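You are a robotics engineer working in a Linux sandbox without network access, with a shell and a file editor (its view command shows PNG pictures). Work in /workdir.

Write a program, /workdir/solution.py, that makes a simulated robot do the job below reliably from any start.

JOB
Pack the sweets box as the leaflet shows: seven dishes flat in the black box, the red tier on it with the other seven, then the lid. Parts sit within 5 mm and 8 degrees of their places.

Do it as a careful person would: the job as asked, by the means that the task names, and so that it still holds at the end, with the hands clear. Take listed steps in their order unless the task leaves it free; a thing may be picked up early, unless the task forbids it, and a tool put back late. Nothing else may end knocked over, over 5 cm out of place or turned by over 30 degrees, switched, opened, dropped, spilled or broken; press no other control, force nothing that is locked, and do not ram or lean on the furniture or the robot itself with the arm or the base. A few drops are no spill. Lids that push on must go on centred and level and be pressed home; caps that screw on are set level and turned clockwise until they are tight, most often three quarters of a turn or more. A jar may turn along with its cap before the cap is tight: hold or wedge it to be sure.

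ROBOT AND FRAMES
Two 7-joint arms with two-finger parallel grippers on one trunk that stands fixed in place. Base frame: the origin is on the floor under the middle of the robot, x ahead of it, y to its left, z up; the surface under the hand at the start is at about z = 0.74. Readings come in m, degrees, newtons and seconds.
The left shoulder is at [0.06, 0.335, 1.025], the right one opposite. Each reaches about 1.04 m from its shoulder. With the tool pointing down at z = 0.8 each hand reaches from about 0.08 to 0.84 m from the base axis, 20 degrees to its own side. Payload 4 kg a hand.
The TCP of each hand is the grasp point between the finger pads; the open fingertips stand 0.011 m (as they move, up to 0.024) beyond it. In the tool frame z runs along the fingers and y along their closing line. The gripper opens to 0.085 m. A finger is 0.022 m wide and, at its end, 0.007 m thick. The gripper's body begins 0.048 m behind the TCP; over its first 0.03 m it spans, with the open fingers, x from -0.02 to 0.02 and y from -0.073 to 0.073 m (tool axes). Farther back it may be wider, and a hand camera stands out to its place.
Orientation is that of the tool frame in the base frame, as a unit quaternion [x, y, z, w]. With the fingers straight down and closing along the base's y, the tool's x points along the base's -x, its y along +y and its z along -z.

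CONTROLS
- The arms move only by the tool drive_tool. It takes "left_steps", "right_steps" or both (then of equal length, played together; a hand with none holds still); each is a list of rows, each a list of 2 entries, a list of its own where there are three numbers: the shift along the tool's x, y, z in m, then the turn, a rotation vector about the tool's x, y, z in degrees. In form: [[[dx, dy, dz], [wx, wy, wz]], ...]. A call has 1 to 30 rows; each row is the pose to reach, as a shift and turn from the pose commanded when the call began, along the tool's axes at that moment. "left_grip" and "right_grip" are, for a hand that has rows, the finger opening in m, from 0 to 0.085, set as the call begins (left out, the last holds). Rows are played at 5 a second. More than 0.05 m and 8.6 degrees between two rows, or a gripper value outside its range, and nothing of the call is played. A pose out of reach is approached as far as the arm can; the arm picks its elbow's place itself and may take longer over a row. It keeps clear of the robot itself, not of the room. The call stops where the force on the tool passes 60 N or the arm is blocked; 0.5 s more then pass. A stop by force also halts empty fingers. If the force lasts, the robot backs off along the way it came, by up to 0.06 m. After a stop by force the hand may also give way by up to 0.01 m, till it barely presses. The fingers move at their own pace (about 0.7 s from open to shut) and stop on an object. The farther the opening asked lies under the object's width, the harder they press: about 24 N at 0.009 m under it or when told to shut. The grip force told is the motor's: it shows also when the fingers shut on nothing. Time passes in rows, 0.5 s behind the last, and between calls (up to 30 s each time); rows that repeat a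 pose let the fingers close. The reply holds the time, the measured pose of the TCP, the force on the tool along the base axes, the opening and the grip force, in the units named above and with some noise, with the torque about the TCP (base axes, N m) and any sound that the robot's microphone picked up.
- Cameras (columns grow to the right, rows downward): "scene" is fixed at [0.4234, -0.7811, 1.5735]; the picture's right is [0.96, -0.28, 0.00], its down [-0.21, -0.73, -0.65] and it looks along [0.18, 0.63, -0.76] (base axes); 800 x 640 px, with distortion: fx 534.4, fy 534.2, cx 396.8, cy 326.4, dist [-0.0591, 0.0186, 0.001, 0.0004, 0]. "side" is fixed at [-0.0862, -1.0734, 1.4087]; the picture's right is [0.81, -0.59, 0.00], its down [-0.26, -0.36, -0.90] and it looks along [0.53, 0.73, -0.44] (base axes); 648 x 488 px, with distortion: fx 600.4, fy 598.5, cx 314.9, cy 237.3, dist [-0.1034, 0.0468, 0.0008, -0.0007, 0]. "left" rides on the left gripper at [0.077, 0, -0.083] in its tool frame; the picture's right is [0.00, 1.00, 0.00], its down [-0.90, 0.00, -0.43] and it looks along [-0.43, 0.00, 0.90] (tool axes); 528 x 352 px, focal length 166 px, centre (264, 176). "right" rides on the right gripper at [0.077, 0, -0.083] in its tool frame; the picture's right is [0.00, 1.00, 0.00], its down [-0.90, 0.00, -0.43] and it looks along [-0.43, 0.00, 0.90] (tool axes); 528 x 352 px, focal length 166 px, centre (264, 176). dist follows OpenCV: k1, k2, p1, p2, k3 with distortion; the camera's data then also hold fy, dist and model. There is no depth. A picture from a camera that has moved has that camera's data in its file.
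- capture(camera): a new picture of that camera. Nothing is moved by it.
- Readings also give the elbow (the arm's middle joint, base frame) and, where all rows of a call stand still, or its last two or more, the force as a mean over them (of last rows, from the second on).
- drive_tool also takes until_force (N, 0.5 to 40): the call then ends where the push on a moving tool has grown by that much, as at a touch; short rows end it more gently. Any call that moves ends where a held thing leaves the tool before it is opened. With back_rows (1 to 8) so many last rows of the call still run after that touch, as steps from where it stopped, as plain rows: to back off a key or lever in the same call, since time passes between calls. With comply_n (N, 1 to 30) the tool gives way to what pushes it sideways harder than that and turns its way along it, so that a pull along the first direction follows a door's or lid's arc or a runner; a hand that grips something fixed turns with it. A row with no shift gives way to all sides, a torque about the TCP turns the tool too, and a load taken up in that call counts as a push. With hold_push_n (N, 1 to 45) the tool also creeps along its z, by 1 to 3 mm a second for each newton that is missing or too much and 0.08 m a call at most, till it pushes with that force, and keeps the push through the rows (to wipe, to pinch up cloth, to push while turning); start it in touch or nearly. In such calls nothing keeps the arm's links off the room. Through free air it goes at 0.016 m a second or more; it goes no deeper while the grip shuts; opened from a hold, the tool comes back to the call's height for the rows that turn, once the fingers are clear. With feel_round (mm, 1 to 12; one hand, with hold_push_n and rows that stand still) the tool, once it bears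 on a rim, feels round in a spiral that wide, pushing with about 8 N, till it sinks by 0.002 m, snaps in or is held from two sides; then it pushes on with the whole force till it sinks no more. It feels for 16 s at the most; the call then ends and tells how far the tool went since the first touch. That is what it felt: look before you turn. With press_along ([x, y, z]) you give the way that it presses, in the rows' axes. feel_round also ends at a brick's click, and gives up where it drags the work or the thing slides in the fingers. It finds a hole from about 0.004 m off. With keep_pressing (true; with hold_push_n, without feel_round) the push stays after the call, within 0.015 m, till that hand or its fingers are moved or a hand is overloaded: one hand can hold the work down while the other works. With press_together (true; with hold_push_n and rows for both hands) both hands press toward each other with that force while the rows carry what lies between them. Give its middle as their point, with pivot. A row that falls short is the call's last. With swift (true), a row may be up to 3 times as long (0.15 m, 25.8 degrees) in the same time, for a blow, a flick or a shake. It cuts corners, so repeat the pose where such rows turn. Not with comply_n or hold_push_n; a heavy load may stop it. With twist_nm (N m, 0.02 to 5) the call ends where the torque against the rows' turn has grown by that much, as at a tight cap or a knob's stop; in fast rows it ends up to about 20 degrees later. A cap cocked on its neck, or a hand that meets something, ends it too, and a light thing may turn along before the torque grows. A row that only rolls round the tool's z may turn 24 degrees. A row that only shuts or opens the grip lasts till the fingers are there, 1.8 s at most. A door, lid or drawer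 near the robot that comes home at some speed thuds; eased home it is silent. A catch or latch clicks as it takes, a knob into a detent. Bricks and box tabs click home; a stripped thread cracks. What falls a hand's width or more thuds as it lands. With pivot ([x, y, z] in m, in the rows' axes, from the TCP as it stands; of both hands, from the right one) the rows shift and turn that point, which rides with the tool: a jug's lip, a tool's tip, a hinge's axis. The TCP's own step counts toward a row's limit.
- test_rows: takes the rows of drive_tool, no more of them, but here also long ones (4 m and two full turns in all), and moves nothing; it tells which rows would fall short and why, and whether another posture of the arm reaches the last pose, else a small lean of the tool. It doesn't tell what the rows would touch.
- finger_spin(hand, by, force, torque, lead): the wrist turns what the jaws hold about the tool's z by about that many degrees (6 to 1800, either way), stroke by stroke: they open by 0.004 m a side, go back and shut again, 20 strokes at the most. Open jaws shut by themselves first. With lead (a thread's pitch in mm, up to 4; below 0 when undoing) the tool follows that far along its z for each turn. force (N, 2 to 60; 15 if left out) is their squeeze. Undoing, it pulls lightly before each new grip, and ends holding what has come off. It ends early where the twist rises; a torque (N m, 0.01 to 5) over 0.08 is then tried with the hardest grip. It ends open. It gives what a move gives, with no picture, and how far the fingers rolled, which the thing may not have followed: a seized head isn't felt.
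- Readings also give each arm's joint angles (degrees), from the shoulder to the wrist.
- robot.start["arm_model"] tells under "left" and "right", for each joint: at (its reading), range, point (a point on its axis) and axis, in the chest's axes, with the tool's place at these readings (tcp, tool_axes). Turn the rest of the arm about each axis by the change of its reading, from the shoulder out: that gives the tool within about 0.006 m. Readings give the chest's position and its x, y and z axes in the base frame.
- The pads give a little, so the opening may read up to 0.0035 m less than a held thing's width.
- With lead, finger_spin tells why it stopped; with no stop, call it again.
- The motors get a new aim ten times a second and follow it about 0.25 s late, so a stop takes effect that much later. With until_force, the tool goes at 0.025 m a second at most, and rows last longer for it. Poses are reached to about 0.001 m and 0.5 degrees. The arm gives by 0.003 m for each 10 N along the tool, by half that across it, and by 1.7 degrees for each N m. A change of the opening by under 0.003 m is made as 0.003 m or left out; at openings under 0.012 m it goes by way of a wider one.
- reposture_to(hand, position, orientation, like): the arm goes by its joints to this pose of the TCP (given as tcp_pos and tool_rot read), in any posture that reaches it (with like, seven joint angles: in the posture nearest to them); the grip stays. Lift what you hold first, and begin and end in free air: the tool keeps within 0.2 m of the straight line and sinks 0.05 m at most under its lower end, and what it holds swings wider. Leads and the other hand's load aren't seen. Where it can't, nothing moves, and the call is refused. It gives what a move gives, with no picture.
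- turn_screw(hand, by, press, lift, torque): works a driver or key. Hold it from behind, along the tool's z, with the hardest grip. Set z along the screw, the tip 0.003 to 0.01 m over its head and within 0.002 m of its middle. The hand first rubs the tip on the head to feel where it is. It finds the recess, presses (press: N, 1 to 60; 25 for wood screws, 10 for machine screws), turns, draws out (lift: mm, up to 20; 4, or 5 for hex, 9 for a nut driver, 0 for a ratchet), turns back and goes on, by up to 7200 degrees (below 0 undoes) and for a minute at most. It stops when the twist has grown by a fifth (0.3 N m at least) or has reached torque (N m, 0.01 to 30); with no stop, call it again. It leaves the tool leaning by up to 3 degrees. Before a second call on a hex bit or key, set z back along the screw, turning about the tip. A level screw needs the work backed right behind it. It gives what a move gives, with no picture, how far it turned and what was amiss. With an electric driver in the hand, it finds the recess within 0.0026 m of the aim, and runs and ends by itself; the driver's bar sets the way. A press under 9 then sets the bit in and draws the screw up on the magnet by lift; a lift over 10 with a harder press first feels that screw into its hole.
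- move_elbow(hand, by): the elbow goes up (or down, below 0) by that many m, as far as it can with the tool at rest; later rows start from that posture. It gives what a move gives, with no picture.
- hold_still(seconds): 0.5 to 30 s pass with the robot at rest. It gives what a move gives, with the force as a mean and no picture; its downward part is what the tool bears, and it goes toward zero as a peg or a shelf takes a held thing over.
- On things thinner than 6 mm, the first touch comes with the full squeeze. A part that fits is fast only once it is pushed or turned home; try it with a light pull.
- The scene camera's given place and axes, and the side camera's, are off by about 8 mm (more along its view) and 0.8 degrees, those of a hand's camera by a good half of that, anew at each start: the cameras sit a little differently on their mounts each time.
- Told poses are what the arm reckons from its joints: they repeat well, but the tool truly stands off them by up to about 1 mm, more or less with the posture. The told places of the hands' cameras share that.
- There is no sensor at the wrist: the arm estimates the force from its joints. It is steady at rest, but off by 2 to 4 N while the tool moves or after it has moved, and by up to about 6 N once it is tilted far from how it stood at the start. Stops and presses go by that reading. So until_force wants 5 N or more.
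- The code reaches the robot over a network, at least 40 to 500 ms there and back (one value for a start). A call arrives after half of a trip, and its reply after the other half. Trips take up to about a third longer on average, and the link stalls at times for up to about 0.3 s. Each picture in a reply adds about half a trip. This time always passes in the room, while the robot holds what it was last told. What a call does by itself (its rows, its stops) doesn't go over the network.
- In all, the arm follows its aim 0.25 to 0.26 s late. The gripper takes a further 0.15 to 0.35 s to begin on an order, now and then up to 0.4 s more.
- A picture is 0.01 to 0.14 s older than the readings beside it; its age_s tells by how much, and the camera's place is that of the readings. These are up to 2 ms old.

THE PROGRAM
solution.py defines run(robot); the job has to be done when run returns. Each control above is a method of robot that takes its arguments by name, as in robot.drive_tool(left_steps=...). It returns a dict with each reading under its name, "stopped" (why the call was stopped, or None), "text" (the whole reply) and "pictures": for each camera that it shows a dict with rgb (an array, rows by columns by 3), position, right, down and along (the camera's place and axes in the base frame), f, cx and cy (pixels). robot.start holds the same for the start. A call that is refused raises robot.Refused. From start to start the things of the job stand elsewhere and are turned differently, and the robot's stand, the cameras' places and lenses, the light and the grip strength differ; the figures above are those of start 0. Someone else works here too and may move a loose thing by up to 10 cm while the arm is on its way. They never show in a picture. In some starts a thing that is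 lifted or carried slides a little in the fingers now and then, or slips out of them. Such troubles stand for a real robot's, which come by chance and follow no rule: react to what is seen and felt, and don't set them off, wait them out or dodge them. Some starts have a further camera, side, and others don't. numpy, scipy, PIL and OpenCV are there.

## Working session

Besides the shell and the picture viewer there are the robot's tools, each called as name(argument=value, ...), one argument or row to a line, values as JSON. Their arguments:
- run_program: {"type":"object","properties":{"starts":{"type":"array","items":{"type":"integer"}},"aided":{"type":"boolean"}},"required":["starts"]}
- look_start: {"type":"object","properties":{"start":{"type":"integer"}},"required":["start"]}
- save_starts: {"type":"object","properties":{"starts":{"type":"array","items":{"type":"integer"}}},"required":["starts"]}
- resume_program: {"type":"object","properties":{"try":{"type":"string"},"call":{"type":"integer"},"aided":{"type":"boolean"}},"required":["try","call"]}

Start 0 reads:
clock: 0.0
left_tcp_pos: [0.4322, 0.1572, 1.09]
left_tool_rot: [-0.001, 1.0, 0.0, 0.0]
left_contact_force: [0.0, 0.0, 0.0]
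left_wrist_torque: [0.0, 0.0, 0.0]
left_width: 0.0852
left_grip_force: 0.2
left_joint angles: [1.0, 16.2, -32.5, 82.0, 8.7, 84.3, 146.6]
left_elbow: [0.1741, 0.334, 1.43]
right_tcp_pos: [0.429, -0.1669, 1.0979]
right_tool_rot: [0.0, 1.0, 0.0, 0.0]
right_contact_force: [0.0, 0.0, 0.0]
right_wrist_torque: [0.0, 0.0, 0.0]
right_width: 0.0852
right_grip_force: 0.0
right_joint angles: [-6.0, 16.4, -40.6, 81.8, 10.6, 85.7, 145.8]
right_elbow: [0.1728, -0.349, 1.43]
chest position: [0.0002, -0.0, 1.0248]
chest axes: [[1.0, 0.0004, 0.0], [-0.0004, 1.0, 0.0], [0.0, 0.0, 1.0]]
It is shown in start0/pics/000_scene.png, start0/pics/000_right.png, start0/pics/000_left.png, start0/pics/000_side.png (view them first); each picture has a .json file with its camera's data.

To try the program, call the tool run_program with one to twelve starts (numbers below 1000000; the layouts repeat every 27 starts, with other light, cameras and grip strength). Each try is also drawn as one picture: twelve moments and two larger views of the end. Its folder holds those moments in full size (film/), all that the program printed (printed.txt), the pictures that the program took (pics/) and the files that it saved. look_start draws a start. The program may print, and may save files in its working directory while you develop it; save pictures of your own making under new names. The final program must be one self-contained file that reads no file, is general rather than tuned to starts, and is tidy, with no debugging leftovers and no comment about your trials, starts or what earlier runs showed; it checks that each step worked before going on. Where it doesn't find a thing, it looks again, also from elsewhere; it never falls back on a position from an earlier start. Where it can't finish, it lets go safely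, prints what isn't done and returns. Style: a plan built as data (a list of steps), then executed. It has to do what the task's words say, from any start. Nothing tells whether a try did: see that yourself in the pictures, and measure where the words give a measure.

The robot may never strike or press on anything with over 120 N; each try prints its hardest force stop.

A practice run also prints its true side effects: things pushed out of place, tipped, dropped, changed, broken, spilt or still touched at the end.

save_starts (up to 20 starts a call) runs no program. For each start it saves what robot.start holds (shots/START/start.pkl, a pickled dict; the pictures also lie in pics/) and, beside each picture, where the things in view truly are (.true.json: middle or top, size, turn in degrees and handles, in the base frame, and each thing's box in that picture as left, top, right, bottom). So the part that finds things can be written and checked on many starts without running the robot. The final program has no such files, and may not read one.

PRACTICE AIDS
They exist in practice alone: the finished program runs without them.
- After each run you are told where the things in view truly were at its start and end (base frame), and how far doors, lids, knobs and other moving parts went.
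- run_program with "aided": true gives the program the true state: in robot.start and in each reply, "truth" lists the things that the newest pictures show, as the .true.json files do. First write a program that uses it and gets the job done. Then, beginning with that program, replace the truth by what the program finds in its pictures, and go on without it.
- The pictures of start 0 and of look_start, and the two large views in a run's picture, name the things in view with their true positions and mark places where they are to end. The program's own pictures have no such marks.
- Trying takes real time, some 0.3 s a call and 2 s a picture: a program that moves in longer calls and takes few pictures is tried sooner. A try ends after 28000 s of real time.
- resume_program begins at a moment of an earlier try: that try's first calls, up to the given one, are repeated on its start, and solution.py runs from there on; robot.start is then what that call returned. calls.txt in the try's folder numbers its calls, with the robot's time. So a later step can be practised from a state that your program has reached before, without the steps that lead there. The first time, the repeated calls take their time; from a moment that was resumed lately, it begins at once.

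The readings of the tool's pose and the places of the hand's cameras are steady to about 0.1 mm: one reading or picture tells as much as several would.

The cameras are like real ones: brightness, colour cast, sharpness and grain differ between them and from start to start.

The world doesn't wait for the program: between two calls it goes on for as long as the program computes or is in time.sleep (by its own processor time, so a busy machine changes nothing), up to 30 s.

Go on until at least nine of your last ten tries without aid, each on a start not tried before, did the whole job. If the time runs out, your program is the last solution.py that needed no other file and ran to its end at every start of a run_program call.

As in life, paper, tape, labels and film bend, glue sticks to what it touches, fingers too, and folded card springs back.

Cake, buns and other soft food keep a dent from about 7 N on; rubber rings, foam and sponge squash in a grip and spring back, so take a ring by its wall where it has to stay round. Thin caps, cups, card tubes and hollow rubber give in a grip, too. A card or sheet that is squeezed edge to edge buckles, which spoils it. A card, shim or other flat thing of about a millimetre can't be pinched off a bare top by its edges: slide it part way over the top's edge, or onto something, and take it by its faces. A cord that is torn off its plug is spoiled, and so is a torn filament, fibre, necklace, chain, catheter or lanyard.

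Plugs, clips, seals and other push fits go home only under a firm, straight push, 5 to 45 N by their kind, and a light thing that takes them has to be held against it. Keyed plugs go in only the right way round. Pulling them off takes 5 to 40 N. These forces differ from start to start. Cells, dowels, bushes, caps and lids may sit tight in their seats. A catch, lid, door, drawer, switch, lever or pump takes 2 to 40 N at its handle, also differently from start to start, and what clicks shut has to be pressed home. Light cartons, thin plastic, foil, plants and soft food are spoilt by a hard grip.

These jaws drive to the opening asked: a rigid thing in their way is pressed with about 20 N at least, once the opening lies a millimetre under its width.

```bash
cd /workdir; ls -laR . | head -50; cat start0/pics/*.json; nproc; python3 -c "import sys, cv2, numpy, scipy; print(sys.version, cv2.__version__, numpy.__version__, scipy.__version__)"
```

```text
.:
total 16
drwxr-xr-x  4 agent agent 4096 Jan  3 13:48 .
drwxr-xr-x 22 root  root  4096 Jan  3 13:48 ..
drwxr-xr-x  2 agent agent 4096 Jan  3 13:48 pics
drwxr-xr-x  3 agent agent 4096 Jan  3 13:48 start0

./pics:
total 8
drwxr-xr-x 2 agent agent 4096 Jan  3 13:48 .
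drwxr-xr-x 4 agent agent 4096 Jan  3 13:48 ..

./start0:
total 12
drwxr-xr-x 3 agent agent 4096 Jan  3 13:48 .
drwxr-xr-x 4 agent agent 4096 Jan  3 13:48 ..
drwxr-xr-x 2 agent agent 4096 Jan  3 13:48 pics

./start0/pics:
total 1900
drwxr-xr-x 2 agent agent   4096 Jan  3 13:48 .
drwxr-xr-x 3 agent agent   4096 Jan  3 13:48 ..
-rw-r--r-- 1 agent agent    194 Jan  1  1970 000_left.json
-rw-r--r-- 1 agent agent 255756 Jan  1  1970 000_left.png
-rw-r--r-- 1 agent agent    194 Jan  1  1970 000_right.json
-rw-r--r-- 1 agent agent 308708 Jan  1  1970 000_right.png
-rw-r--r-- 1 agent agent    276 Jan  1  1970 000_scene.json
-rw-r--r-- 1 agent agent 826452 Jan  1  1970 000_scene.png
-rw-r--r-- 1 agent agent    278 Jan  1  1970 000_side.json
-rw-r--r-- 1 agent agent 520433 Jan  1  1970 000_side.png
{"position": [0.3564, 0.1576, 1.1718], "right": [0.0001, 1.0, -0.0005], "down": [0.903, 0.0002, 0.4296], "along": [0.4296, -0.0005, -0.903], "f": 166.1, "cx": 264.0, "cy": 176.0, "age_s": 0.023}{"position": [0.3523, -0.1663, 1.18], "right": [0.0013, 1.0, -0.0011], "down": [0.903, -0.0007, 0.4297], "along": [0.4297, -0.0015, -0.903], "f": 166.1, "cx": 264.0, "cy": 176.0, "age_s": 0.018}{"position": [0.4234, -0.7811, 1.5735], "right": [0.9612, -0.2759, 0.0], "down": [-0.2088, -0.7273, -0.6537], "along": [0.1804, 0.6284, -0.7567], "f": 534.4, "cx": 396.8, "cy": 326.4, "fy": 534.2, "dist": [-0.0591, 0.0186, 0.001, 0.0004, 0], "model": "radial", "age_s": 0.099}{"position": [-0.0862, -1.0734, 1.4087], "right": [0.8099, -0.5865, 0.0], "down": [-0.2594, -0.3582, -0.8969], "along": [0.526, 0.7264, -0.4423], "f": 600.4, "cx": 314.9, "cy": 237.3, "fy": 598.5, "dist": [-0.1034, 0.0468, 0.0008, -0.0007, 0], "model": "radial", "age_s": 0.099}2
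3.13.15 (main, Aug  5 2026, 12:25:43) [GCC 15.3.0] 4.12.0 2.3.5 1.16.1
```

View /workdir/start0/pics/000_scene.png

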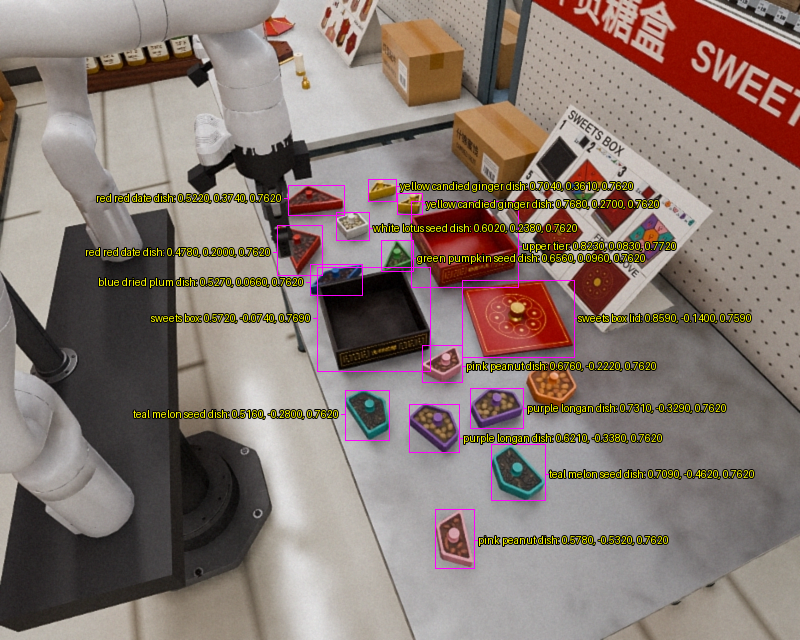

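View /workdir/start0/pics/000_right.png

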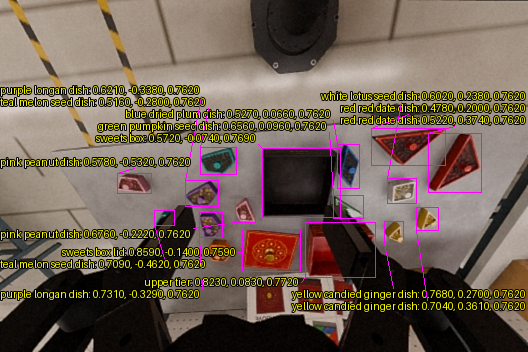

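View /workdir/start0/pics/000_left.png

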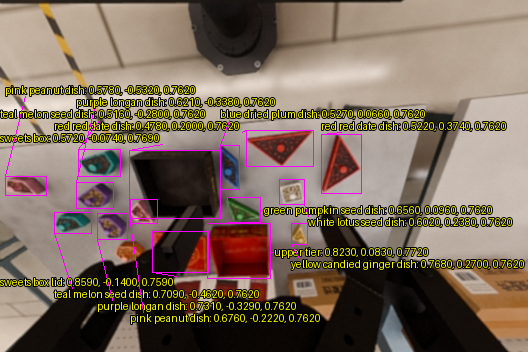

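View /workdir/start0/pics/000_side.png

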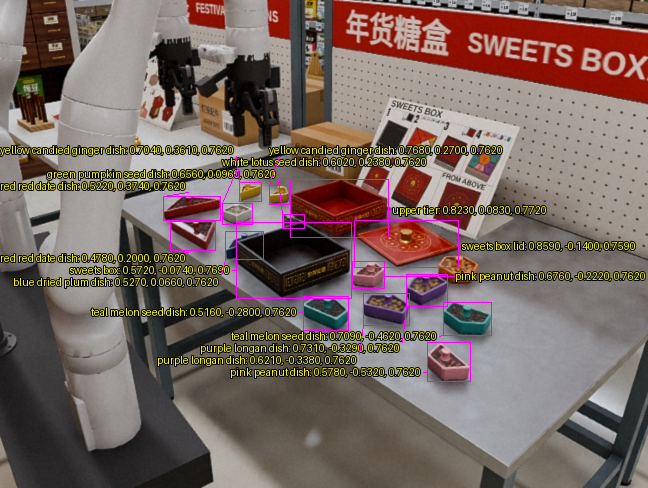

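save_starts(
  starts=[0,1,2,3,4,5,6,7,8,9,10,11],
)

```text
shots/0: start.pkl, pics/000_scene.true.json, pics/000_right.true.json, pics/000_left.true.json, pics/000_side.true.json
shots/1: start.pkl, pics/000_scene.true.json, pics/000_right.true.json, pics/000_left.true.json, pics/000_side.true.json
shots/2: start.pkl, pics/000_scene.true.json, pics/000_right.true.json, pics/000_left.true.json, pics/000_side.true.json
shots/3: start.pkl, pics/000_scene.true.json, pics/000_right.true.json, pics/000_left.true.json, pics/000_side.true.json
shots/4: start.pkl, pics/000_scene.true.json, pics/000_right.true.json, pics/000_left.true.json, pics/000_side.true.json
shots/5: start.pkl, pics/000_scene.true.json, pics/000_right.true.json, pics/000_left.true.json, pics/000_side.true.json
shots/6: start.pkl, pics/000_scene.true.json, pics/000_right.true.json, pics/000_left.true.json, pics/000_side.true.json
shots/7: start.pkl, pics/000_scene.true.json, pics/000_right.true.json, pics/000_left.true.json, pics/000_side.true.json
shots/8: start.pkl, pics/000_scene.true.json, pics/000_right.true.json, pics/000_left.true.json, pics/000_side.true.json
shots/9: start.pkl, pics/000_scene.true.json, pics/000_right.true.json, pics/000_left.true.json, pics/000_side.true.json
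shots/10: start.pkl, pics/000_scene.true.json, pics/000_right.true.json, pics/000_left.true.json, pics/000_side.true.json
shots/11: start.pkl, pics/000_scene.true.json, pics/000_right.true.json, pics/000_left.true.json, pics/000_side.true.json
```

```bash
cd /workdir; ls -R shots/0; python3 -c "
import json
d=json.load(open('shots/0/pics/000_scene.true.json'))
if isinstance(d,dict):
  for k,v in d.items():
    if isinstance(v,list):
      print(k)
      for x in v: print('  ',x)
    else: print(k,v)
else:
  for x in d: print(x)
"; python3 -c "
import pickle
d=pickle.load(open('shots/0/start.pkl','rb'))
for k,v in d.items():
  if k=='pictures':
    for c,p in v.items(): print(c,{a:(b if a!='rgb' else b.shape) for a,b in p.items()})
  else: print(k,repr(v))
"
```

```text
shots/0:
pics
start.pkl

shots/0/pics:
000_left.json
000_left.png
000_left.true.json
000_right.json
000_right.png
000_right.true.json
000_scene.json
000_scene.png
000_scene.true.json
000_side.json
000_side.png
000_side.true.json
time_s 0.0
things
   {'name': 'sweets box', 'centre': [0.572, -0.074, 0.769], 'size': [0.183, 0.183, 0.058], 'yaw': -90.0, 'tilt': 0, 'foot_top_z': [0.74, 0.798], 'box': [317, 267, 430, 371]}
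   {'name': 'upper tier', 'centre': [0.823, 0.083, 0.772], 'size': [0.183, 0.183, 0.064], 'yaw': -87.0, 'tilt': 0, 'foot_top_z': [0.74, 0.804], 'box': [411, 201, 518, 287]}
   {'name': 'sweets box lid', 'centre': [0.859, -0.14, 0.759], 'size': [0.183, 0.183, 0.038], 'yaw': -97.0, 'tilt': 0, 'foot_top_z': [0.74, 0.778], 'box': [462, 280, 574, 357]}
   {'name': 'red red date dish', 'centre': [0.522, 0.374, 0.762], 'size': [0.163, 0.081, 0.044], 'yaw': 175.0, 'tilt': 0, 'foot_top_z': [0.74, 0.784], 'box': [288, 185, 344, 215]}
   {'name': 'red red date dish', 'centre': [0.478, 0.2, 0.762], 'size': [0.163, 0.081, 0.044], 'yaw': 97.0, 'tilt': 0, 'foot_top_z': [0.74, 0.784], 'box': [277, 225, 322, 275]}
   {'name': 'green pumpkin seed dish', 'centre': [0.656, 0.096, 0.762], 'size': [0.081, 0.081, 0.044], 'yaw': 12.0, 'tilt': 0, 'foot_top_z': [0.74, 0.784], 'box': [381, 240, 413, 271]}
   {'name': 'blue dried plum dish', 'centre': [0.527, 0.066, 0.762], 'size': [0.12, 0.041, 0.044], 'yaw': -1.0, 'tilt': 0, 'foot_top_z': [0.74, 0.784], 'box': [310, 264, 362, 295]}
   {'name': 'white lotus seed dish', 'centre': [0.602, 0.238, 0.762], 'size': [0.079, 0.079, 0.044], 'yaw': -30.0, 'tilt': 0, 'foot_top_z': [0.74, 0.784], 'box': [336, 212, 369, 240]}
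   {'name': 'yellow candied ginger dish', 'centre': [0.768, 0.27, 0.762], 'size': [0.078, 0.039, 0.044], 'yaw': -159.0, 'tilt': 0, 'foot_top_z': [0.74, 0.784], 'box': [397, 193, 422, 214]}
   {'name': 'yellow candied ginger dish', 'centre': [0.704, 0.361, 0.762], 'size': [0.078, 0.039, 0.044], 'yaw': 8.0, 'tilt': 0, 'foot_top_z': [0.74, 0.784], 'box': [368, 179, 396, 201]}
   {'name': 'teal melon seed dish', 'centre': [0.516, -0.28, 0.762], 'size': [0.06, 0.084, 0.044], 'yaw': -164.0, 'tilt': 0, 'foot_top_z': [0.74, 0.784], 'box': [345, 390, 389, 440]}
   {'name': 'teal melon seed dish', 'centre': [0.709, -0.462, 0.762], 'size': [0.06, 0.084, 0.044], 'yaw': 18.0, 'tilt': 0, 'foot_top_z': [0.74, 0.784], 'box': [491, 444, 545, 500]}
   {'name': 'purple longan dish', 'centre': [0.731, -0.329, 0.762], 'size': [0.06, 0.084, 0.044], 'yaw': 93.0, 'tilt': 0, 'foot_top_z': [0.74, 0.784], 'box': [470, 388, 523, 428]}
   {'name': 'purple longan dish', 'centre': [0.621, -0.338, 0.762], 'size': [0.06, 0.084, 0.044], 'yaw': 30.0, 'tilt': 0, 'foot_top_z': [0.74, 0.784], 'box': [409, 404, 459, 452]}
   {'name': 'pink peanut dish', 'centre': [0.578, -0.532, 0.762], 'size': [0.081, 0.044, 0.044], 'yaw': -98.0, 'tilt': 0, 'foot_top_z': [0.74, 0.784], 'box': [435, 509, 474, 568]}
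   {'name': 'pink peanut dish', 'centre': [0.676, -0.222, 0.762], 'size': [0.081, 0.044, 0.044], 'yaw': 18.0, 'tilt': 0, 'foot_top_z': [0.74, 0.784], 'box': [422, 345, 462, 382]}
stopped None
text 'clock: 0.0\nleft_tcp_pos: [0.4322, 0.1572, 1.09]\nleft_tool_rot: [-0.001, 1.0, 0.0, 0.0]\nleft_contact_force: [0.0, 0.0, 0.0]\nleft_wrist_torque: [0.0, 0.0, 0.0]\nleft_width: 0.0852\nleft_grip_force: 0.2\nleft_joint angles: [1.0, 16.2, -32.5, 82.0, 8.7, 84.3, 146.6]\nleft_elbow: [0.1741, 0.334, 1.43]\nright_tcp_pos: [0.429, -0.1669, 1.0979]\nright_tool_rot: [0.0, 1.0, 0.0, 0.0]\nright_contact_force: [0.0, 0.0, 0.0]\nright_wrist_torque: [0.0, 0.0, 0.0]\nright_width: 0.0852\nright_grip_force: 0.0\nright_joint angles: [-6.0, 16.4, -40.6, 81.8, 10.6, 85.7, 145.8]\nright_elbow: [0.1728, -0.349, 1.43]\nchest position: [0.0002, -0.0, 1.0248]\nchest axes: [[1.0, 0.0004, 0.0], [-0.0004, 1.0, 0.0], [0.0, 0.0, 1.0]]'
clock 0.0
left_tcp_pos [0.4322, 0.1572, 1.09]
left_tool_rot [-0.001, 1.0, 0.0, 0.0]
left_contact_force [0.0, 0.0, 0.0]
left_wrist_torque [0.0, 0.0, 0.0]
left_width 0.0852
left_grip_force 0.2
left_joint angles [1.0, 16.2, -32.5, 82.0, 8.7, 84.3, 146.6]
left_elbow [0.1741, 0.334, 1.43]
right_tcp_pos [0.429, -0.1669, 1.0979]
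right_tool_rot [0.0, 1.0, 0.0, 0.0]
right_contact_force [0.0, 0.0, 0.0]
right_wrist_torque [0.0, 0.0, 0.0]
right_width 0.0852
right_grip_force 0.0
right_joint angles [-6.0, 16.4, -40.6, 81.8, 10.6, 85.7, 145.8]
right_elbow [0.1728, -0.349, 1.43]
chest position [0.0002, -0.0, 1.0248]
chest axes [[1.0, 0.0004, 0.0], [-0.0004, 1.0, 0.0], [0.0, 0.0, 1.0]]
scene {'position': array([ 0.4234, -0.7811,  1.5735]), 'right': array([ 0.9612, -0.2759,  0.    ]), 'down': array([-0.2088, -0.7273, -0.6537]), 'along': array([ 0.1804,  0.6284, -0.7567]), 'f': 534.4, 'cx': 396.8, 'cy': 326.4, 'fy': 534.2, 'dist': array([-0.0591,  0.0186,  0.001 ,  0.0004,  0.    ]), 'model': 'radial', 'age_s': 0.099, 'rgb': (640, 800, 3)}
right {'position': array([ 0.3523, -0.1663,  1.18  ]), 'right': array([ 0.0013,  1.    , -0.0011]), 'down': array([ 9.030e-01, -7.000e-04,  4.297e-01]), 'along': array([ 0.4297, -0.0015, -0.903 ]), 'f': 166.1, 'cx': 264.0, 'cy': 176.0, 'age_s': 0.018, 'rgb': (352, 528, 3)}
left {'position': array([0.3564, 0.1576, 1.1718]), 'right': array([ 1.e-04,  1.e+00, -5.e-04]), 'down': array([9.030e-01, 2.000e-04, 4.296e-01]), 'along': array([ 4.296e-01, -5.000e-04, -9.030e-01]), 'f': 166.1, 'cx': 264.0, 'cy': 176.0, 'age_s': 0.023, 'rgb': (352, 528, 3)}
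side {'position': array([-0.0862, -1.0734,  1.4087]), 'right': array([ 0.8099, -0.5865,  0.    ]), 'down': array([-0.2594, -0.3582, -0.8969]), 'along': array([ 0.526 ,  0.7264, -0.4423]), 'f': 600.4, 'cx': 314.9, 'cy': 237.3, 'fy': 598.5, 'dist': array([-0.1034,  0.0468,  0.0008, -0.0007,  0.    ]), 'model': 'radial', 'age_s': 0.099, 'rgb': (488, 648, 3)}
arm_model {'left': {'at': [1.01, 16.24, -32.51, 81.97, 8.72, 84.27, 146.6], 'range': [[-175.0, 175.0], [-126.0, 126.0], [-175.0, 175.0], [2.0, 145.0], [-175.0, 175.0], [-117.0, 117.0], [-175.0, 175.0]], 'point': [[0.06, 0.33, -0.1284], [0.0601, 0.3354, 0.0], [0.119, 0.3407, 0.202], [0.1745, 0.3344, 0.4049], [0.3443, 0.215, 0.3852], [0.4323, 0.1569, 0.3746], [0.4323, 0.1568, 0.2072]], 'axis': [[0.0, 0.0, -1.0], [0.0176, 0.9998, 0.0], [0.2796, -0.0049, 0.9601], [0.5308, 0.834, -0.1503], [0.8312, -0.547, -0.0994], [0.5497, 0.8353, 0.0006], [0.0007, 0.0003, -1.0]], 'slides': [False, False, False, False, False, False, False], 'tcp': [0.4324, 0.1569, 0.0651], 'tool_axes': [[-1.0, -0.0009, -0.0007], [-0.0009, 1.0, 0.0003], [0.0007, 0.0003, -1.0]]}, 'right': {'at': [-5.99, 16.35, -40.56, 81.81, 10.62, 85.68, 145.77], 'range': [[-175.0, 175.0], [-126.0, 126.0], [-175.0, 175.0], [2.0, 145.0], [-175.0, 175.0], [-117.0, 117.0], [-175.0, 175.0]], 'point': [[0.06, -0.33, -0.1284], [0.0594, -0.3353, 0.0], [0.1177, -0.3479, 0.2019], [0.1732, -0.3488, 0.4049], [0.3416, -0.2267, 0.3904], [0.4288, -0.1672, 0.3825], [0.4288, -0.1671, 0.215]], 'axis': [[0.0, 0.0, 1.0], [0.1043, 0.9945, 0.0], [-0.28, 0.0294, -0.9595], [-0.5412, 0.8207, 0.1831], [-0.8247, -0.5606, 0.0751], [-0.5623, 0.827, -0.0007], [-0.0006, 0.0005, 1.0]], 'slides': [False, False, False, False, False, False, False], 'tcp': [0.4289, -0.1672, 0.073], 'tool_axes': [[-1.0, 0.0004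, -0.0006], [0.0004, 1.0, -0.0005], [0.0006, -0.0005, -1.0]]}}
```

View /workdir/shots/0/pics/000_scene.png

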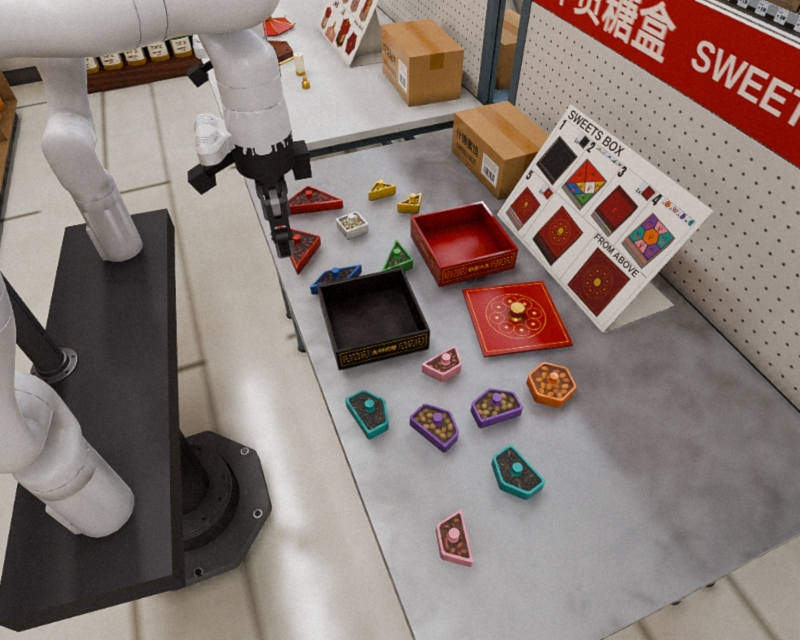

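```bash
cd /workdir; mkdir -p tmp; python3 -c "
import cv2, numpy as np
im=cv2.imread('shots/0/pics/000_scene.png')
src=np.float32([[570,105],[711,210],[603,332],[499,214]])
dst=np.float32([[0,0],[1200,0],[1200,900],[0,900]])
H=cv2.getPerspectiveTransform(src,dst)
cv2.imwrite('tmp/leaf.png',cv2.warpPerspective(im,H,(1200,900),flags=cv2.INTER_CUBIC))
ims=[cv2.imread(f'shots/{i}/pics/000_scene.png') for i in range(1,7)]
cv2.imwrite('tmp/m1.png',np.vstack([np.hstack(ims[0:2]),np.hstack(ims[2:4])]))
ims=[cv2.imread(f'shots/{i}/pics/000_scene.png') for i in range(5,9)]
cv2.imwrite('tmp/m2.png',np.vstack([np.hstack(ims[0:2]),np.hstack(ims[2:4])]))
"
for i in 0 1 2 3 4 5 6 7 8 9 10 11; do python3 -c "
import json,pickle
d=json.load(open('shots/$i/pics/000_scene.true.json'))
s=pickle.load(open('shots/$i/start.pkl','rb'))
print($i, len(d['things']), s['pictures']['scene']['position'], s['left_tcp_pos'], s['right_tcp_pos'], s['chest position'])
for x in d['things'][:3]: print('   ',x['name'],x['centre'],x['size'],x['yaw'],x['foot_top_z'])
print('   ',[x['name'] for x in d['things'][3:]])
"; done
```

```text
0 16 [ 0.4234 -0.7811  1.5735] [0.4322, 0.1572, 1.09] [0.429, -0.1669, 1.0979] [0.0002, -0.0, 1.0248]
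    sweets box [0.572, -0.074, 0.769] [0.183, 0.183, 0.058] -90.0 [0.74, 0.798]
    upper tier [0.823, 0.083, 0.772] [0.183, 0.183, 0.064] -87.0 [0.74, 0.804]
    sweets box lid [0.859, -0.14, 0.759] [0.183, 0.183, 0.038] -97.0 [0.74, 0.778]
    ['red red date dish', 'red red date dish', 'green pumpkin seed dish', 'blue dried plum dish', 'white lotus seed dish', 'yellow candied ginger dish', 'yellow candied ginger dish', 'teal melon seed dish', 'teal melon seed dish', 'purple longan dish', 'purple longan dish', 'pink peanut dish', 'pink peanut dish']
1 16 [0.3401 0.83   1.4148] [0.4226, 0.1806, 1.0852] [0.5238, -0.1453, 1.0008] [-0.0, -0.0, 1.0247]
    sweets box [0.576, -0.021, 0.769] [0.183, 0.183, 0.058] -85.0 [0.74, 0.798]
    upper tier [0.84, 0.108, 0.772] [0.183, 0.183, 0.064] -90.0 [0.74, 0.804]
    sweets box lid [0.837, -0.121, 0.759] [0.183, 0.183, 0.038] -90.0 [0.74, 0.778]
    ['red red date dish', 'red red date dish', 'green pumpkin seed dish', 'blue dried plum dish', 'white lotus seed dish', 'yellow candied ginger dish', 'yellow candied ginger dish', 'teal melon seed dish', 'teal melon seed dish', 'purple longan dish', 'purple longan dish', 'pink peanut dish', 'pink peanut dish']
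2 16 [ 1.4573 -0.4594  1.8818] [0.5405, 0.3168, 0.9902] [0.5215, -0.1535, 0.9921] [0.0002, 0.0001, 1.0248]
    sweets box [0.588, 0.093, 0.769] [0.183, 0.183, 0.058] 164.0 [0.74, 0.798]
    upper tier [0.834, 0.193, 0.772] [0.183, 0.183, 0.064] -93.0 [0.74, 0.804]
    sweets box lid [0.839, -0.097, 0.759] [0.183, 0.183, 0.038] -173.0 [0.74, 0.778]
    ['red red date dish', 'red red date dish', 'green pumpkin seed dish', 'blue dried plum dish', 'white lotus seed dish', 'yellow candied ginger dish', 'yellow candied ginger dish', 'teal melon seed dish', 'teal melon seed dish', 'purple longan dish', 'purple longan dish', 'pink peanut dish', 'pink peanut dish']
3 16 [ 0.5983 -0.6965  1.4801] [0.4148, 0.3525, 1.0754] [0.3762, -0.0087, 1.0184] [-0.0001, 0.0001, 1.0247]
    sweets box [0.574, 0.148, 0.769] [0.183, 0.183, 0.058] -76.0 [0.74, 0.798]
    upper tier [0.791, 0.324, 0.772] [0.183, 0.183, 0.064] -65.0 [0.74, 0.804]
    sweets box lid [0.849, 0.05, 0.759] [0.183, 0.183, 0.038] -77.0 [0.74, 0.778]
    ['red red date dish', 'red red date dish', 'green pumpkin seed dish', 'blue dried plum dish', 'white lotus seed dish', 'yellow candied ginger dish', 'yellow candied ginger dish', 'teal melon seed dish', 'teal melon seed dish', 'purple longan dish', 'purple longan dish', 'pink peanut dish', 'pink peanut dish']
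4 16 [0.9701 0.6064 1.6058] [0.5039, 0.2031, 1.0044] [0.4432, -0.1212, 1.0493] [-0.0, -0.0001, 1.0248]
    sweets box [0.545, 0.026, 0.769] [0.183, 0.183, 0.058] -96.0 [0.74, 0.798]
    upper tier [0.837, 0.051, 0.772] [0.183, 0.183, 0.064] -102.0 [0.74, 0.804]
    sweets box lid [0.8, -0.162, 0.759] [0.183, 0.183, 0.038] 178.0 [0.74, 0.778]
    ['red red date dish', 'red red date dish', 'green pumpkin seed dish', 'blue dried plum dish', 'white lotus seed dish', 'yellow candied ginger dish', 'yellow candied ginger dish', 'teal melon seed dish', 'teal melon seed dish', 'purple longan dish', 'purple longan dish', 'pink peanut dish', 'pink peanut dish']
5 16 [ 0.3886 -0.8964  1.5119] [0.4388, 0.1362, 1.0889] [0.4289, -0.1649, 1.0936] [-0.0002, 0.0, 1.0247]
    sweets box [0.561, -0.086, 0.769] [0.183, 0.183, 0.058] -91.0 [0.74, 0.798]
    upper tier [0.812, 0.036, 0.772] [0.183, 0.183, 0.064] -84.0 [0.74, 0.804]
    sweets box lid [0.824, -0.214, 0.759] [0.183, 0.183, 0.038] -9.0 [0.74, 0.778]
    ['red red date dish', 'red red date dish', 'green pumpkin seed dish', 'blue dried plum dish', 'white lotus seed dish', 'yellow candied ginger dish', 'yellow candied ginger dish', 'teal melon seed dish', 'teal melon seed dish', 'purple longan dish', 'purple longan dish', 'pink peanut dish', 'pink peanut dish']
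6 16 [ 0.2376 -1.2417  2.0898] [0.4337, 0.3273, 1.097] [0.4439, -0.121, 1.077] [-0.0001, 0.0, 1.0249]
    sweets box [0.533, 0.055, 0.769] [0.183, 0.183, 0.058] -90.0 [0.74, 0.798]
    upper tier [0.826, 0.18, 0.772] [0.183, 0.183, 0.064] -86.0 [0.74, 0.804]
    sweets box lid [0.817, -0.042, 0.759] [0.183, 0.183, 0.038] -98.0 [0.74, 0.778]
    ['red red date dish', 'red red date dish', 'green pumpkin seed dish', 'blue dried plum dish', 'white lotus seed dish', 'yellow candied ginger dish', 'yellow candied ginger dish', 'teal melon seed dish', 'teal melon seed dish', 'purple longan dish', 'purple longan dish', 'pink peanut dish', 'pink peanut dish']
7 16 [ 0.421  -0.7538  1.6789] [0.4646, 0.2818, 1.0393] [0.4366, -0.1436, 1.0896] [-0.0, -0.0001, 1.0249]
    sweets box [0.586, -0.049, 0.769] [0.183, 0.183, 0.058] -80.0 [0.74, 0.798]
    upper tier [0.851, 0.051, 0.772] [0.183, 0.183, 0.064] -96.0 [0.74, 0.804]
    sweets box lid [0.82, -0.187, 0.759] [0.183, 0.183, 0.038] -89.0 [0.74, 0.778]
    ['red red date dish', 'red red date dish', 'green pumpkin seed dish', 'blue dried plum dish', 'white lotus seed dish', 'yellow candied ginger dish', 'yellow candied ginger dish', 'teal melon seed dish', 'teal melon seed dish', 'purple longan dish', 'purple longan dish', 'pink peanut dish', 'pink peanut dish']
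8 16 [ 0.1946 -0.7216  1.467 ] [0.492, 0.2316, 1.0625] [0.5215, -0.153, 1.0188] [0.0002, -0.0001, 1.025]
    sweets box [0.596, -0.02, 0.769] [0.183, 0.183, 0.058] -177.0 [0.74, 0.798]
    upper tier [0.82, 0.091, 0.772] [0.183, 0.183, 0.064] -88.0 [0.74, 0.804]
    sweets box lid [0.833, -0.122, 0.759] [0.183, 0.183, 0.038] -93.0 [0.74, 0.778]
    ['red red date dish', 'red red date dish', 'green pumpkin seed dish', 'blue dried plum dish', 'white lotus seed dish', 'yellow candied ginger dish', 'yellow candied ginger dish', 'teal melon seed dish', 'teal melon seed dish', 'purple longan dish', 'purple longan dish', 'pink peanut dish', 'pink peanut dish']
9 16 [ 0.4552 -0.7495  1.6115] [0.4419, 0.1292, 1.0776] [0.4117, -0.2049, 1.0846] [0.0001, -0.0003, 1.0247]
    sweets box [0.613, -0.113, 0.769] [0.183, 0.183, 0.058] -84.0 [0.74, 0.798]
    upper tier [0.812, 0.025, 0.772] [0.183, 0.183, 0.064] -84.0 [0.74, 0.804]
    sweets box lid [0.866, -0.192, 0.759] [0.183, 0.183, 0.038] 10.0 [0.74, 0.778]
    ['red red date dish', 'red red date dish', 'green pumpkin seed dish', 'blue dried plum dish', 'white lotus seed dish', 'yellow candied ginger dish', 'yellow candied ginger dish', 'teal melon seed dish', 'teal melon seed dish', 'purple longan dish', 'purple longan dish', 'pink peanut dish', 'pink peanut dish']
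10 16 [-0.2344 -1.2288  2.1301] [0.5357, 0.0919, 0.9923] [0.5424, -0.403, 1.0026] [0.0001, -0.0, 1.0248]
    sweets box [0.51, -0.225, 0.769] [0.183, 0.183, 0.058] -20.0 [0.74, 0.798]
    upper tier [0.817, -0.169, 0.772] [0.183, 0.183, 0.064] -98.0 [0.74, 0.804]
    sweets box lid [0.755, -0.401, 0.759] [0.183, 0.183, 0.038] 173.0 [0.74, 0.778]
    ['red red date dish', 'red red date dish', 'green pumpkin seed dish', 'blue dried plum dish', 'white lotus seed dish', 'yellow candied ginger dish', 'yellow candied ginger dish', 'teal melon seed dish', 'teal melon seed dish', 'purple longan dish', 'purple longan dish', 'pink peanut dish', 'pink peanut dish']
11 16 [1.2369 0.1589 1.7238] [0.4959, 0.2229, 1.0323] [0.4893, -0.2367, 1.0457] [0.0001, -0.0, 1.0248]
    sweets box [0.569, -0.026, 0.769] [0.183, 0.183, 0.058] -83.0 [0.74, 0.798]
    upper tier [0.846, 0.179, 0.772] [0.183, 0.183, 0.064] -77.0 [0.74, 0.804]
    sweets box lid [0.86, -0.11, 0.759] [0.183, 0.183, 0.038] -88.0 [0.74, 0.778]
    ['red red date dish', 'red red date dish', 'green pumpkin seed dish', 'blue dried plum dish', 'white lotus seed dish', 'yellow candied ginger dish', 'yellow candied ginger dish', 'teal melon seed dish', 'teal melon seed dish', 'purple longan dish', 'purple longan dish', 'pink peanut dish', 'pink peanut dish']
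```

View /workdir/tmp/leaf.png

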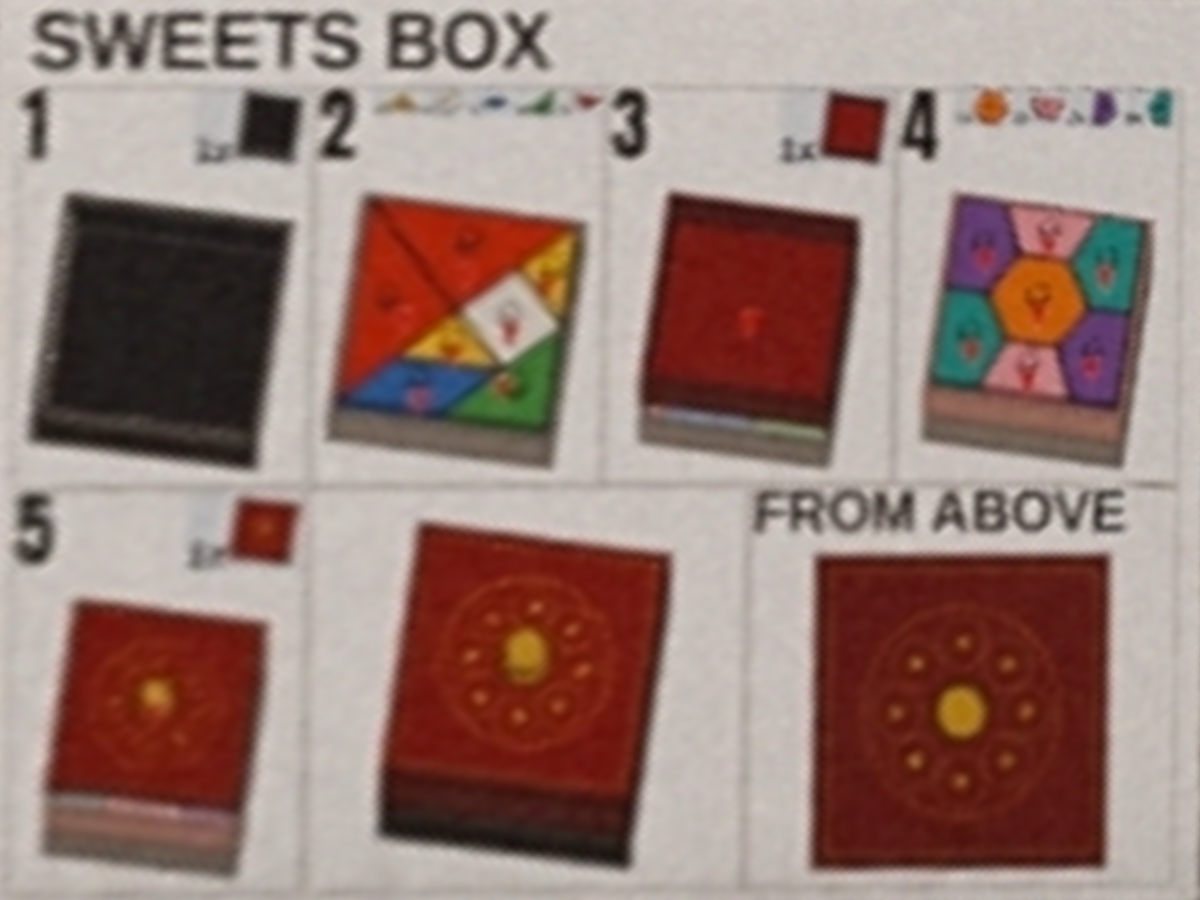

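View /workdir/tmp/m1.png

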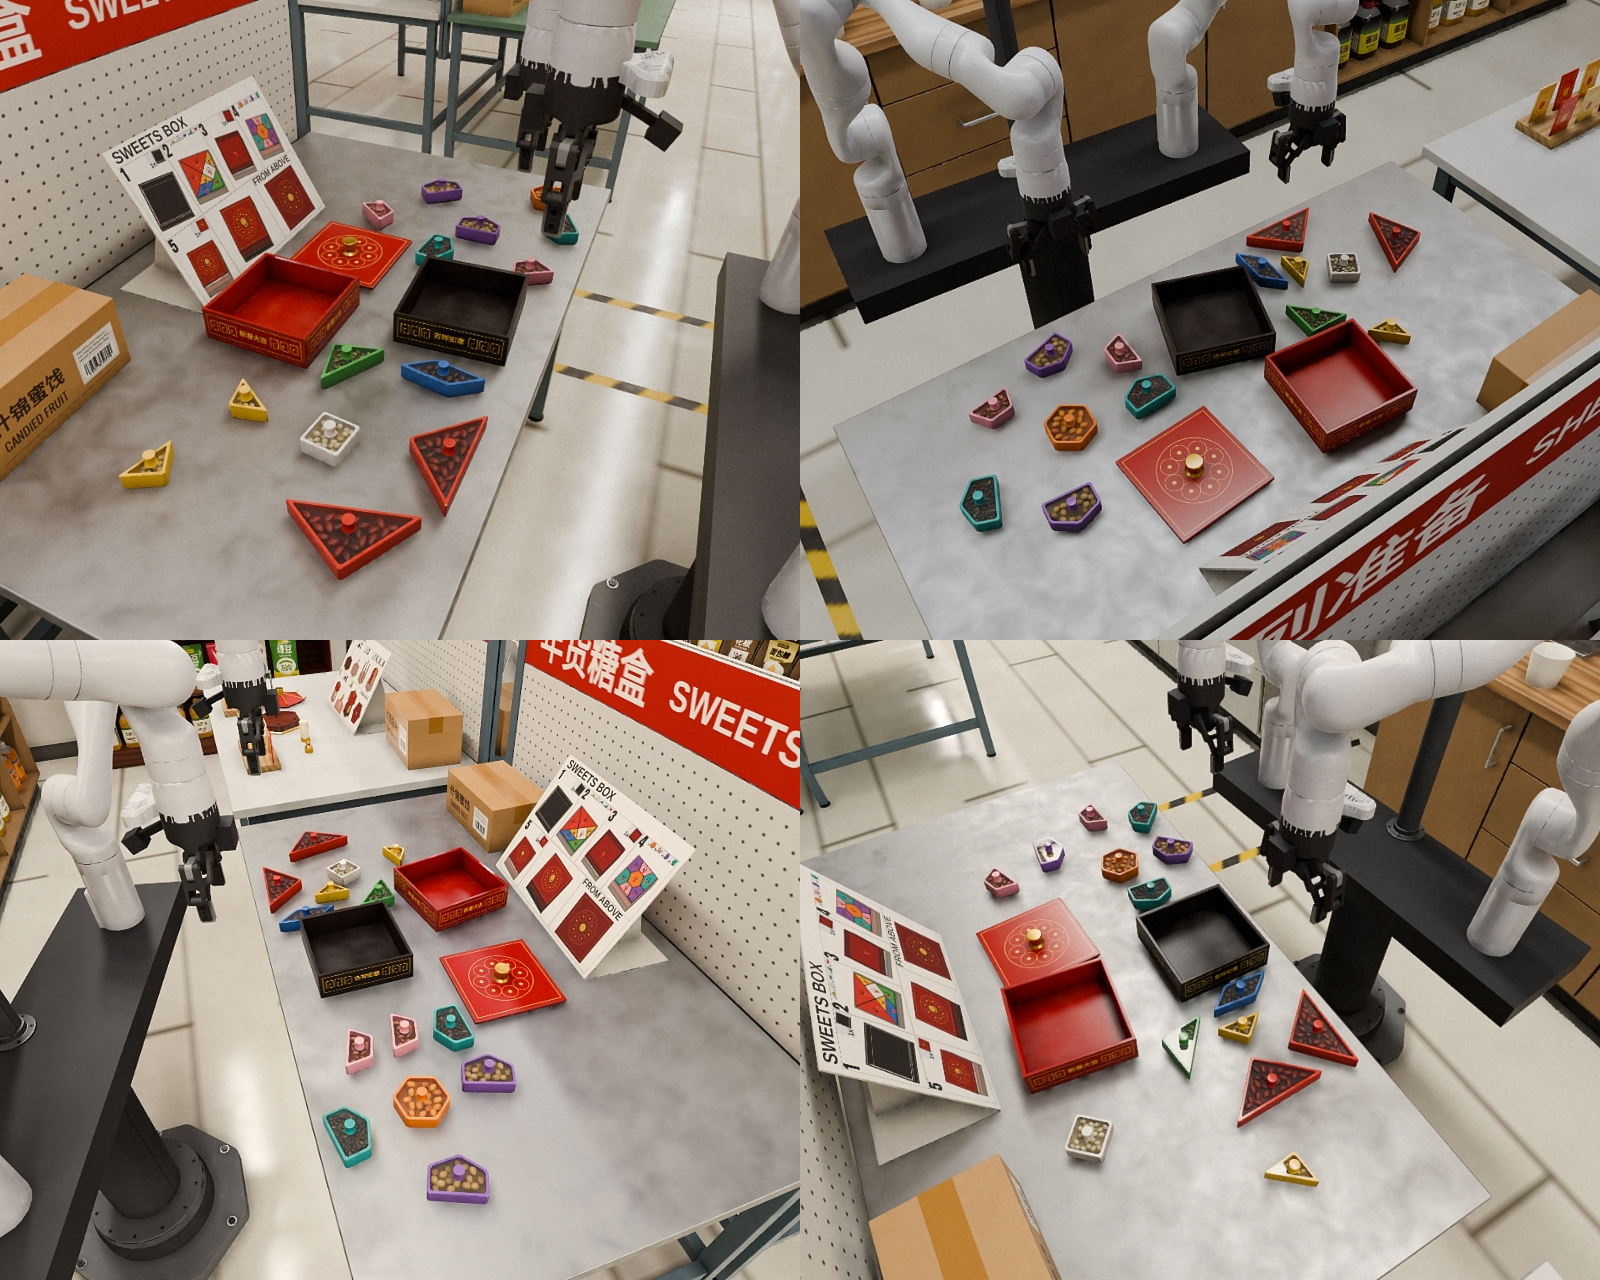

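View /workdir/tmp/m2.png

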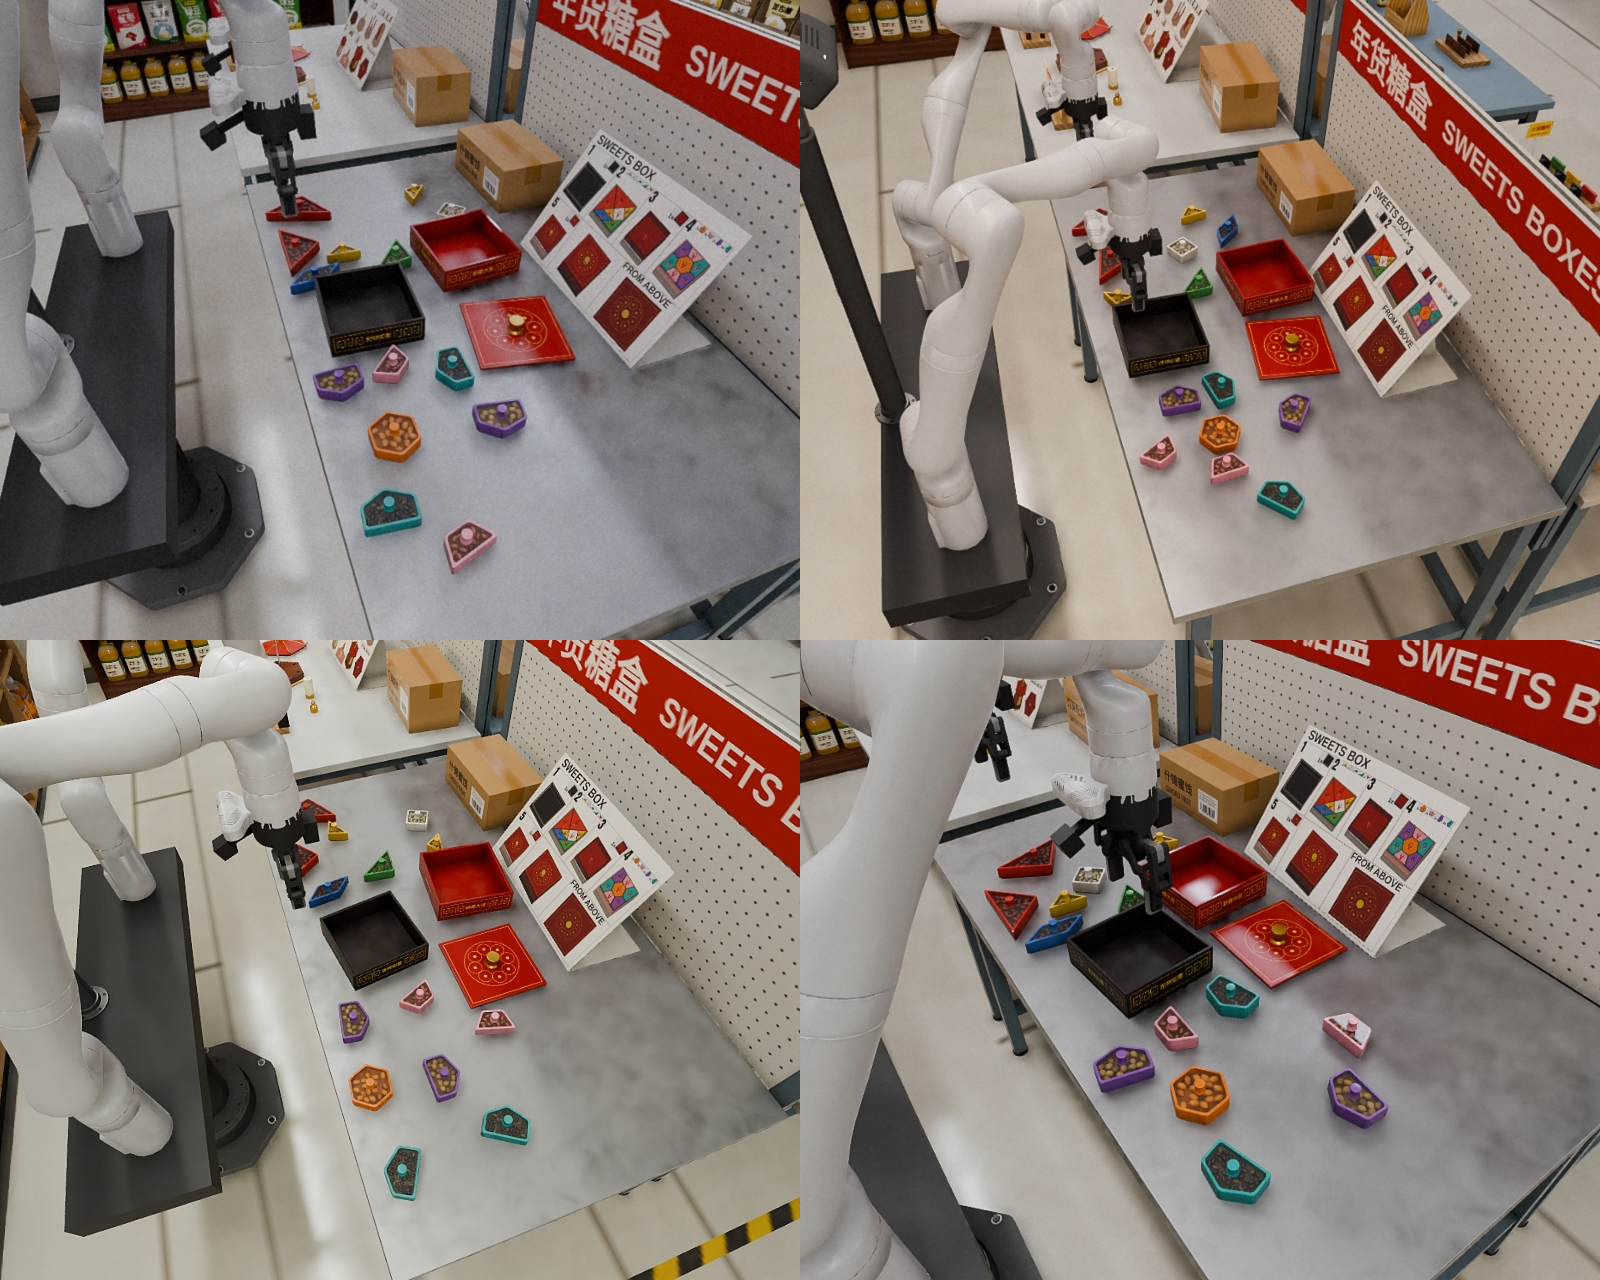

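save_starts(
  starts=[12,13,14,15,16,17,18,19,20,21,22,23,24,25,26],
)

```text
shots/12: start.pkl, pics/000_scene.true.json, pics/000_right.true.json, pics/000_left.true.json, pics/000_side.true.json
shots/13: start.pkl, pics/000_scene.true.json, pics/000_right.true.json, pics/000_left.true.json, pics/000_side.true.json
shots/14: start.pkl, pics/000_scene.true.json, pics/000_right.true.json, pics/000_left.true.json, pics/000_side.true.json
shots/15: start.pkl, pics/000_scene.true.json, pics/000_right.true.json, pics/000_left.true.json, pics/000_side.true.json
shots/16: start.pkl, pics/000_scene.true.json, pics/000_right.true.json, pics/000_left.true.json, pics/000_side.true.json
shots/17: start.pkl, pics/000_scene.true.json, pics/000_right.true.json, pics/000_left.true.json, pics/000_side.true.json
shots/18: start.pkl, pics/000_scene.true.json, pics/000_right.true.json, pics/000_left.true.json, pics/000_side.true.json
shots/19: start.pkl, pics/000_scene.true.json, pics/000_right.true.json, pics/000_left.true.json, pics/000_side.true.json
shots/20: start.pkl, pics/000_scene.true.json, pics/000_right.true.json, pics/000_left.true.json, pics/000_side.true.json
shots/21: start.pkl, pics/000_scene.true.json, pics/000_right.true.json, pics/000_left.true.json, pics/000_side.true.json
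shots/22: start.pkl, pics/000_scene.true.json, pics/000_right.true.json, pics/000_left.true.json, pics/000_side.true.json
shots/23: start.pkl, pics/000_scene.true.json, pics/000_right.true.json, pics/000_left.true.json, pics/000_side.true.json
shots/24: start.pkl, pics/000_scene.true.json, pics/000_right.true.json, pics/000_left.true.json, pics/000_side.true.json
shots/25: start.pkl, pics/000_scene.true.json, pics/000_right.true.json, pics/000_left.true.json, pics/000_side.true.json
shots/26: start.pkl, pics/000_scene.true.json, pics/000_right.true.json, pics/000_left.true.json, pics/000_side.true.json
```

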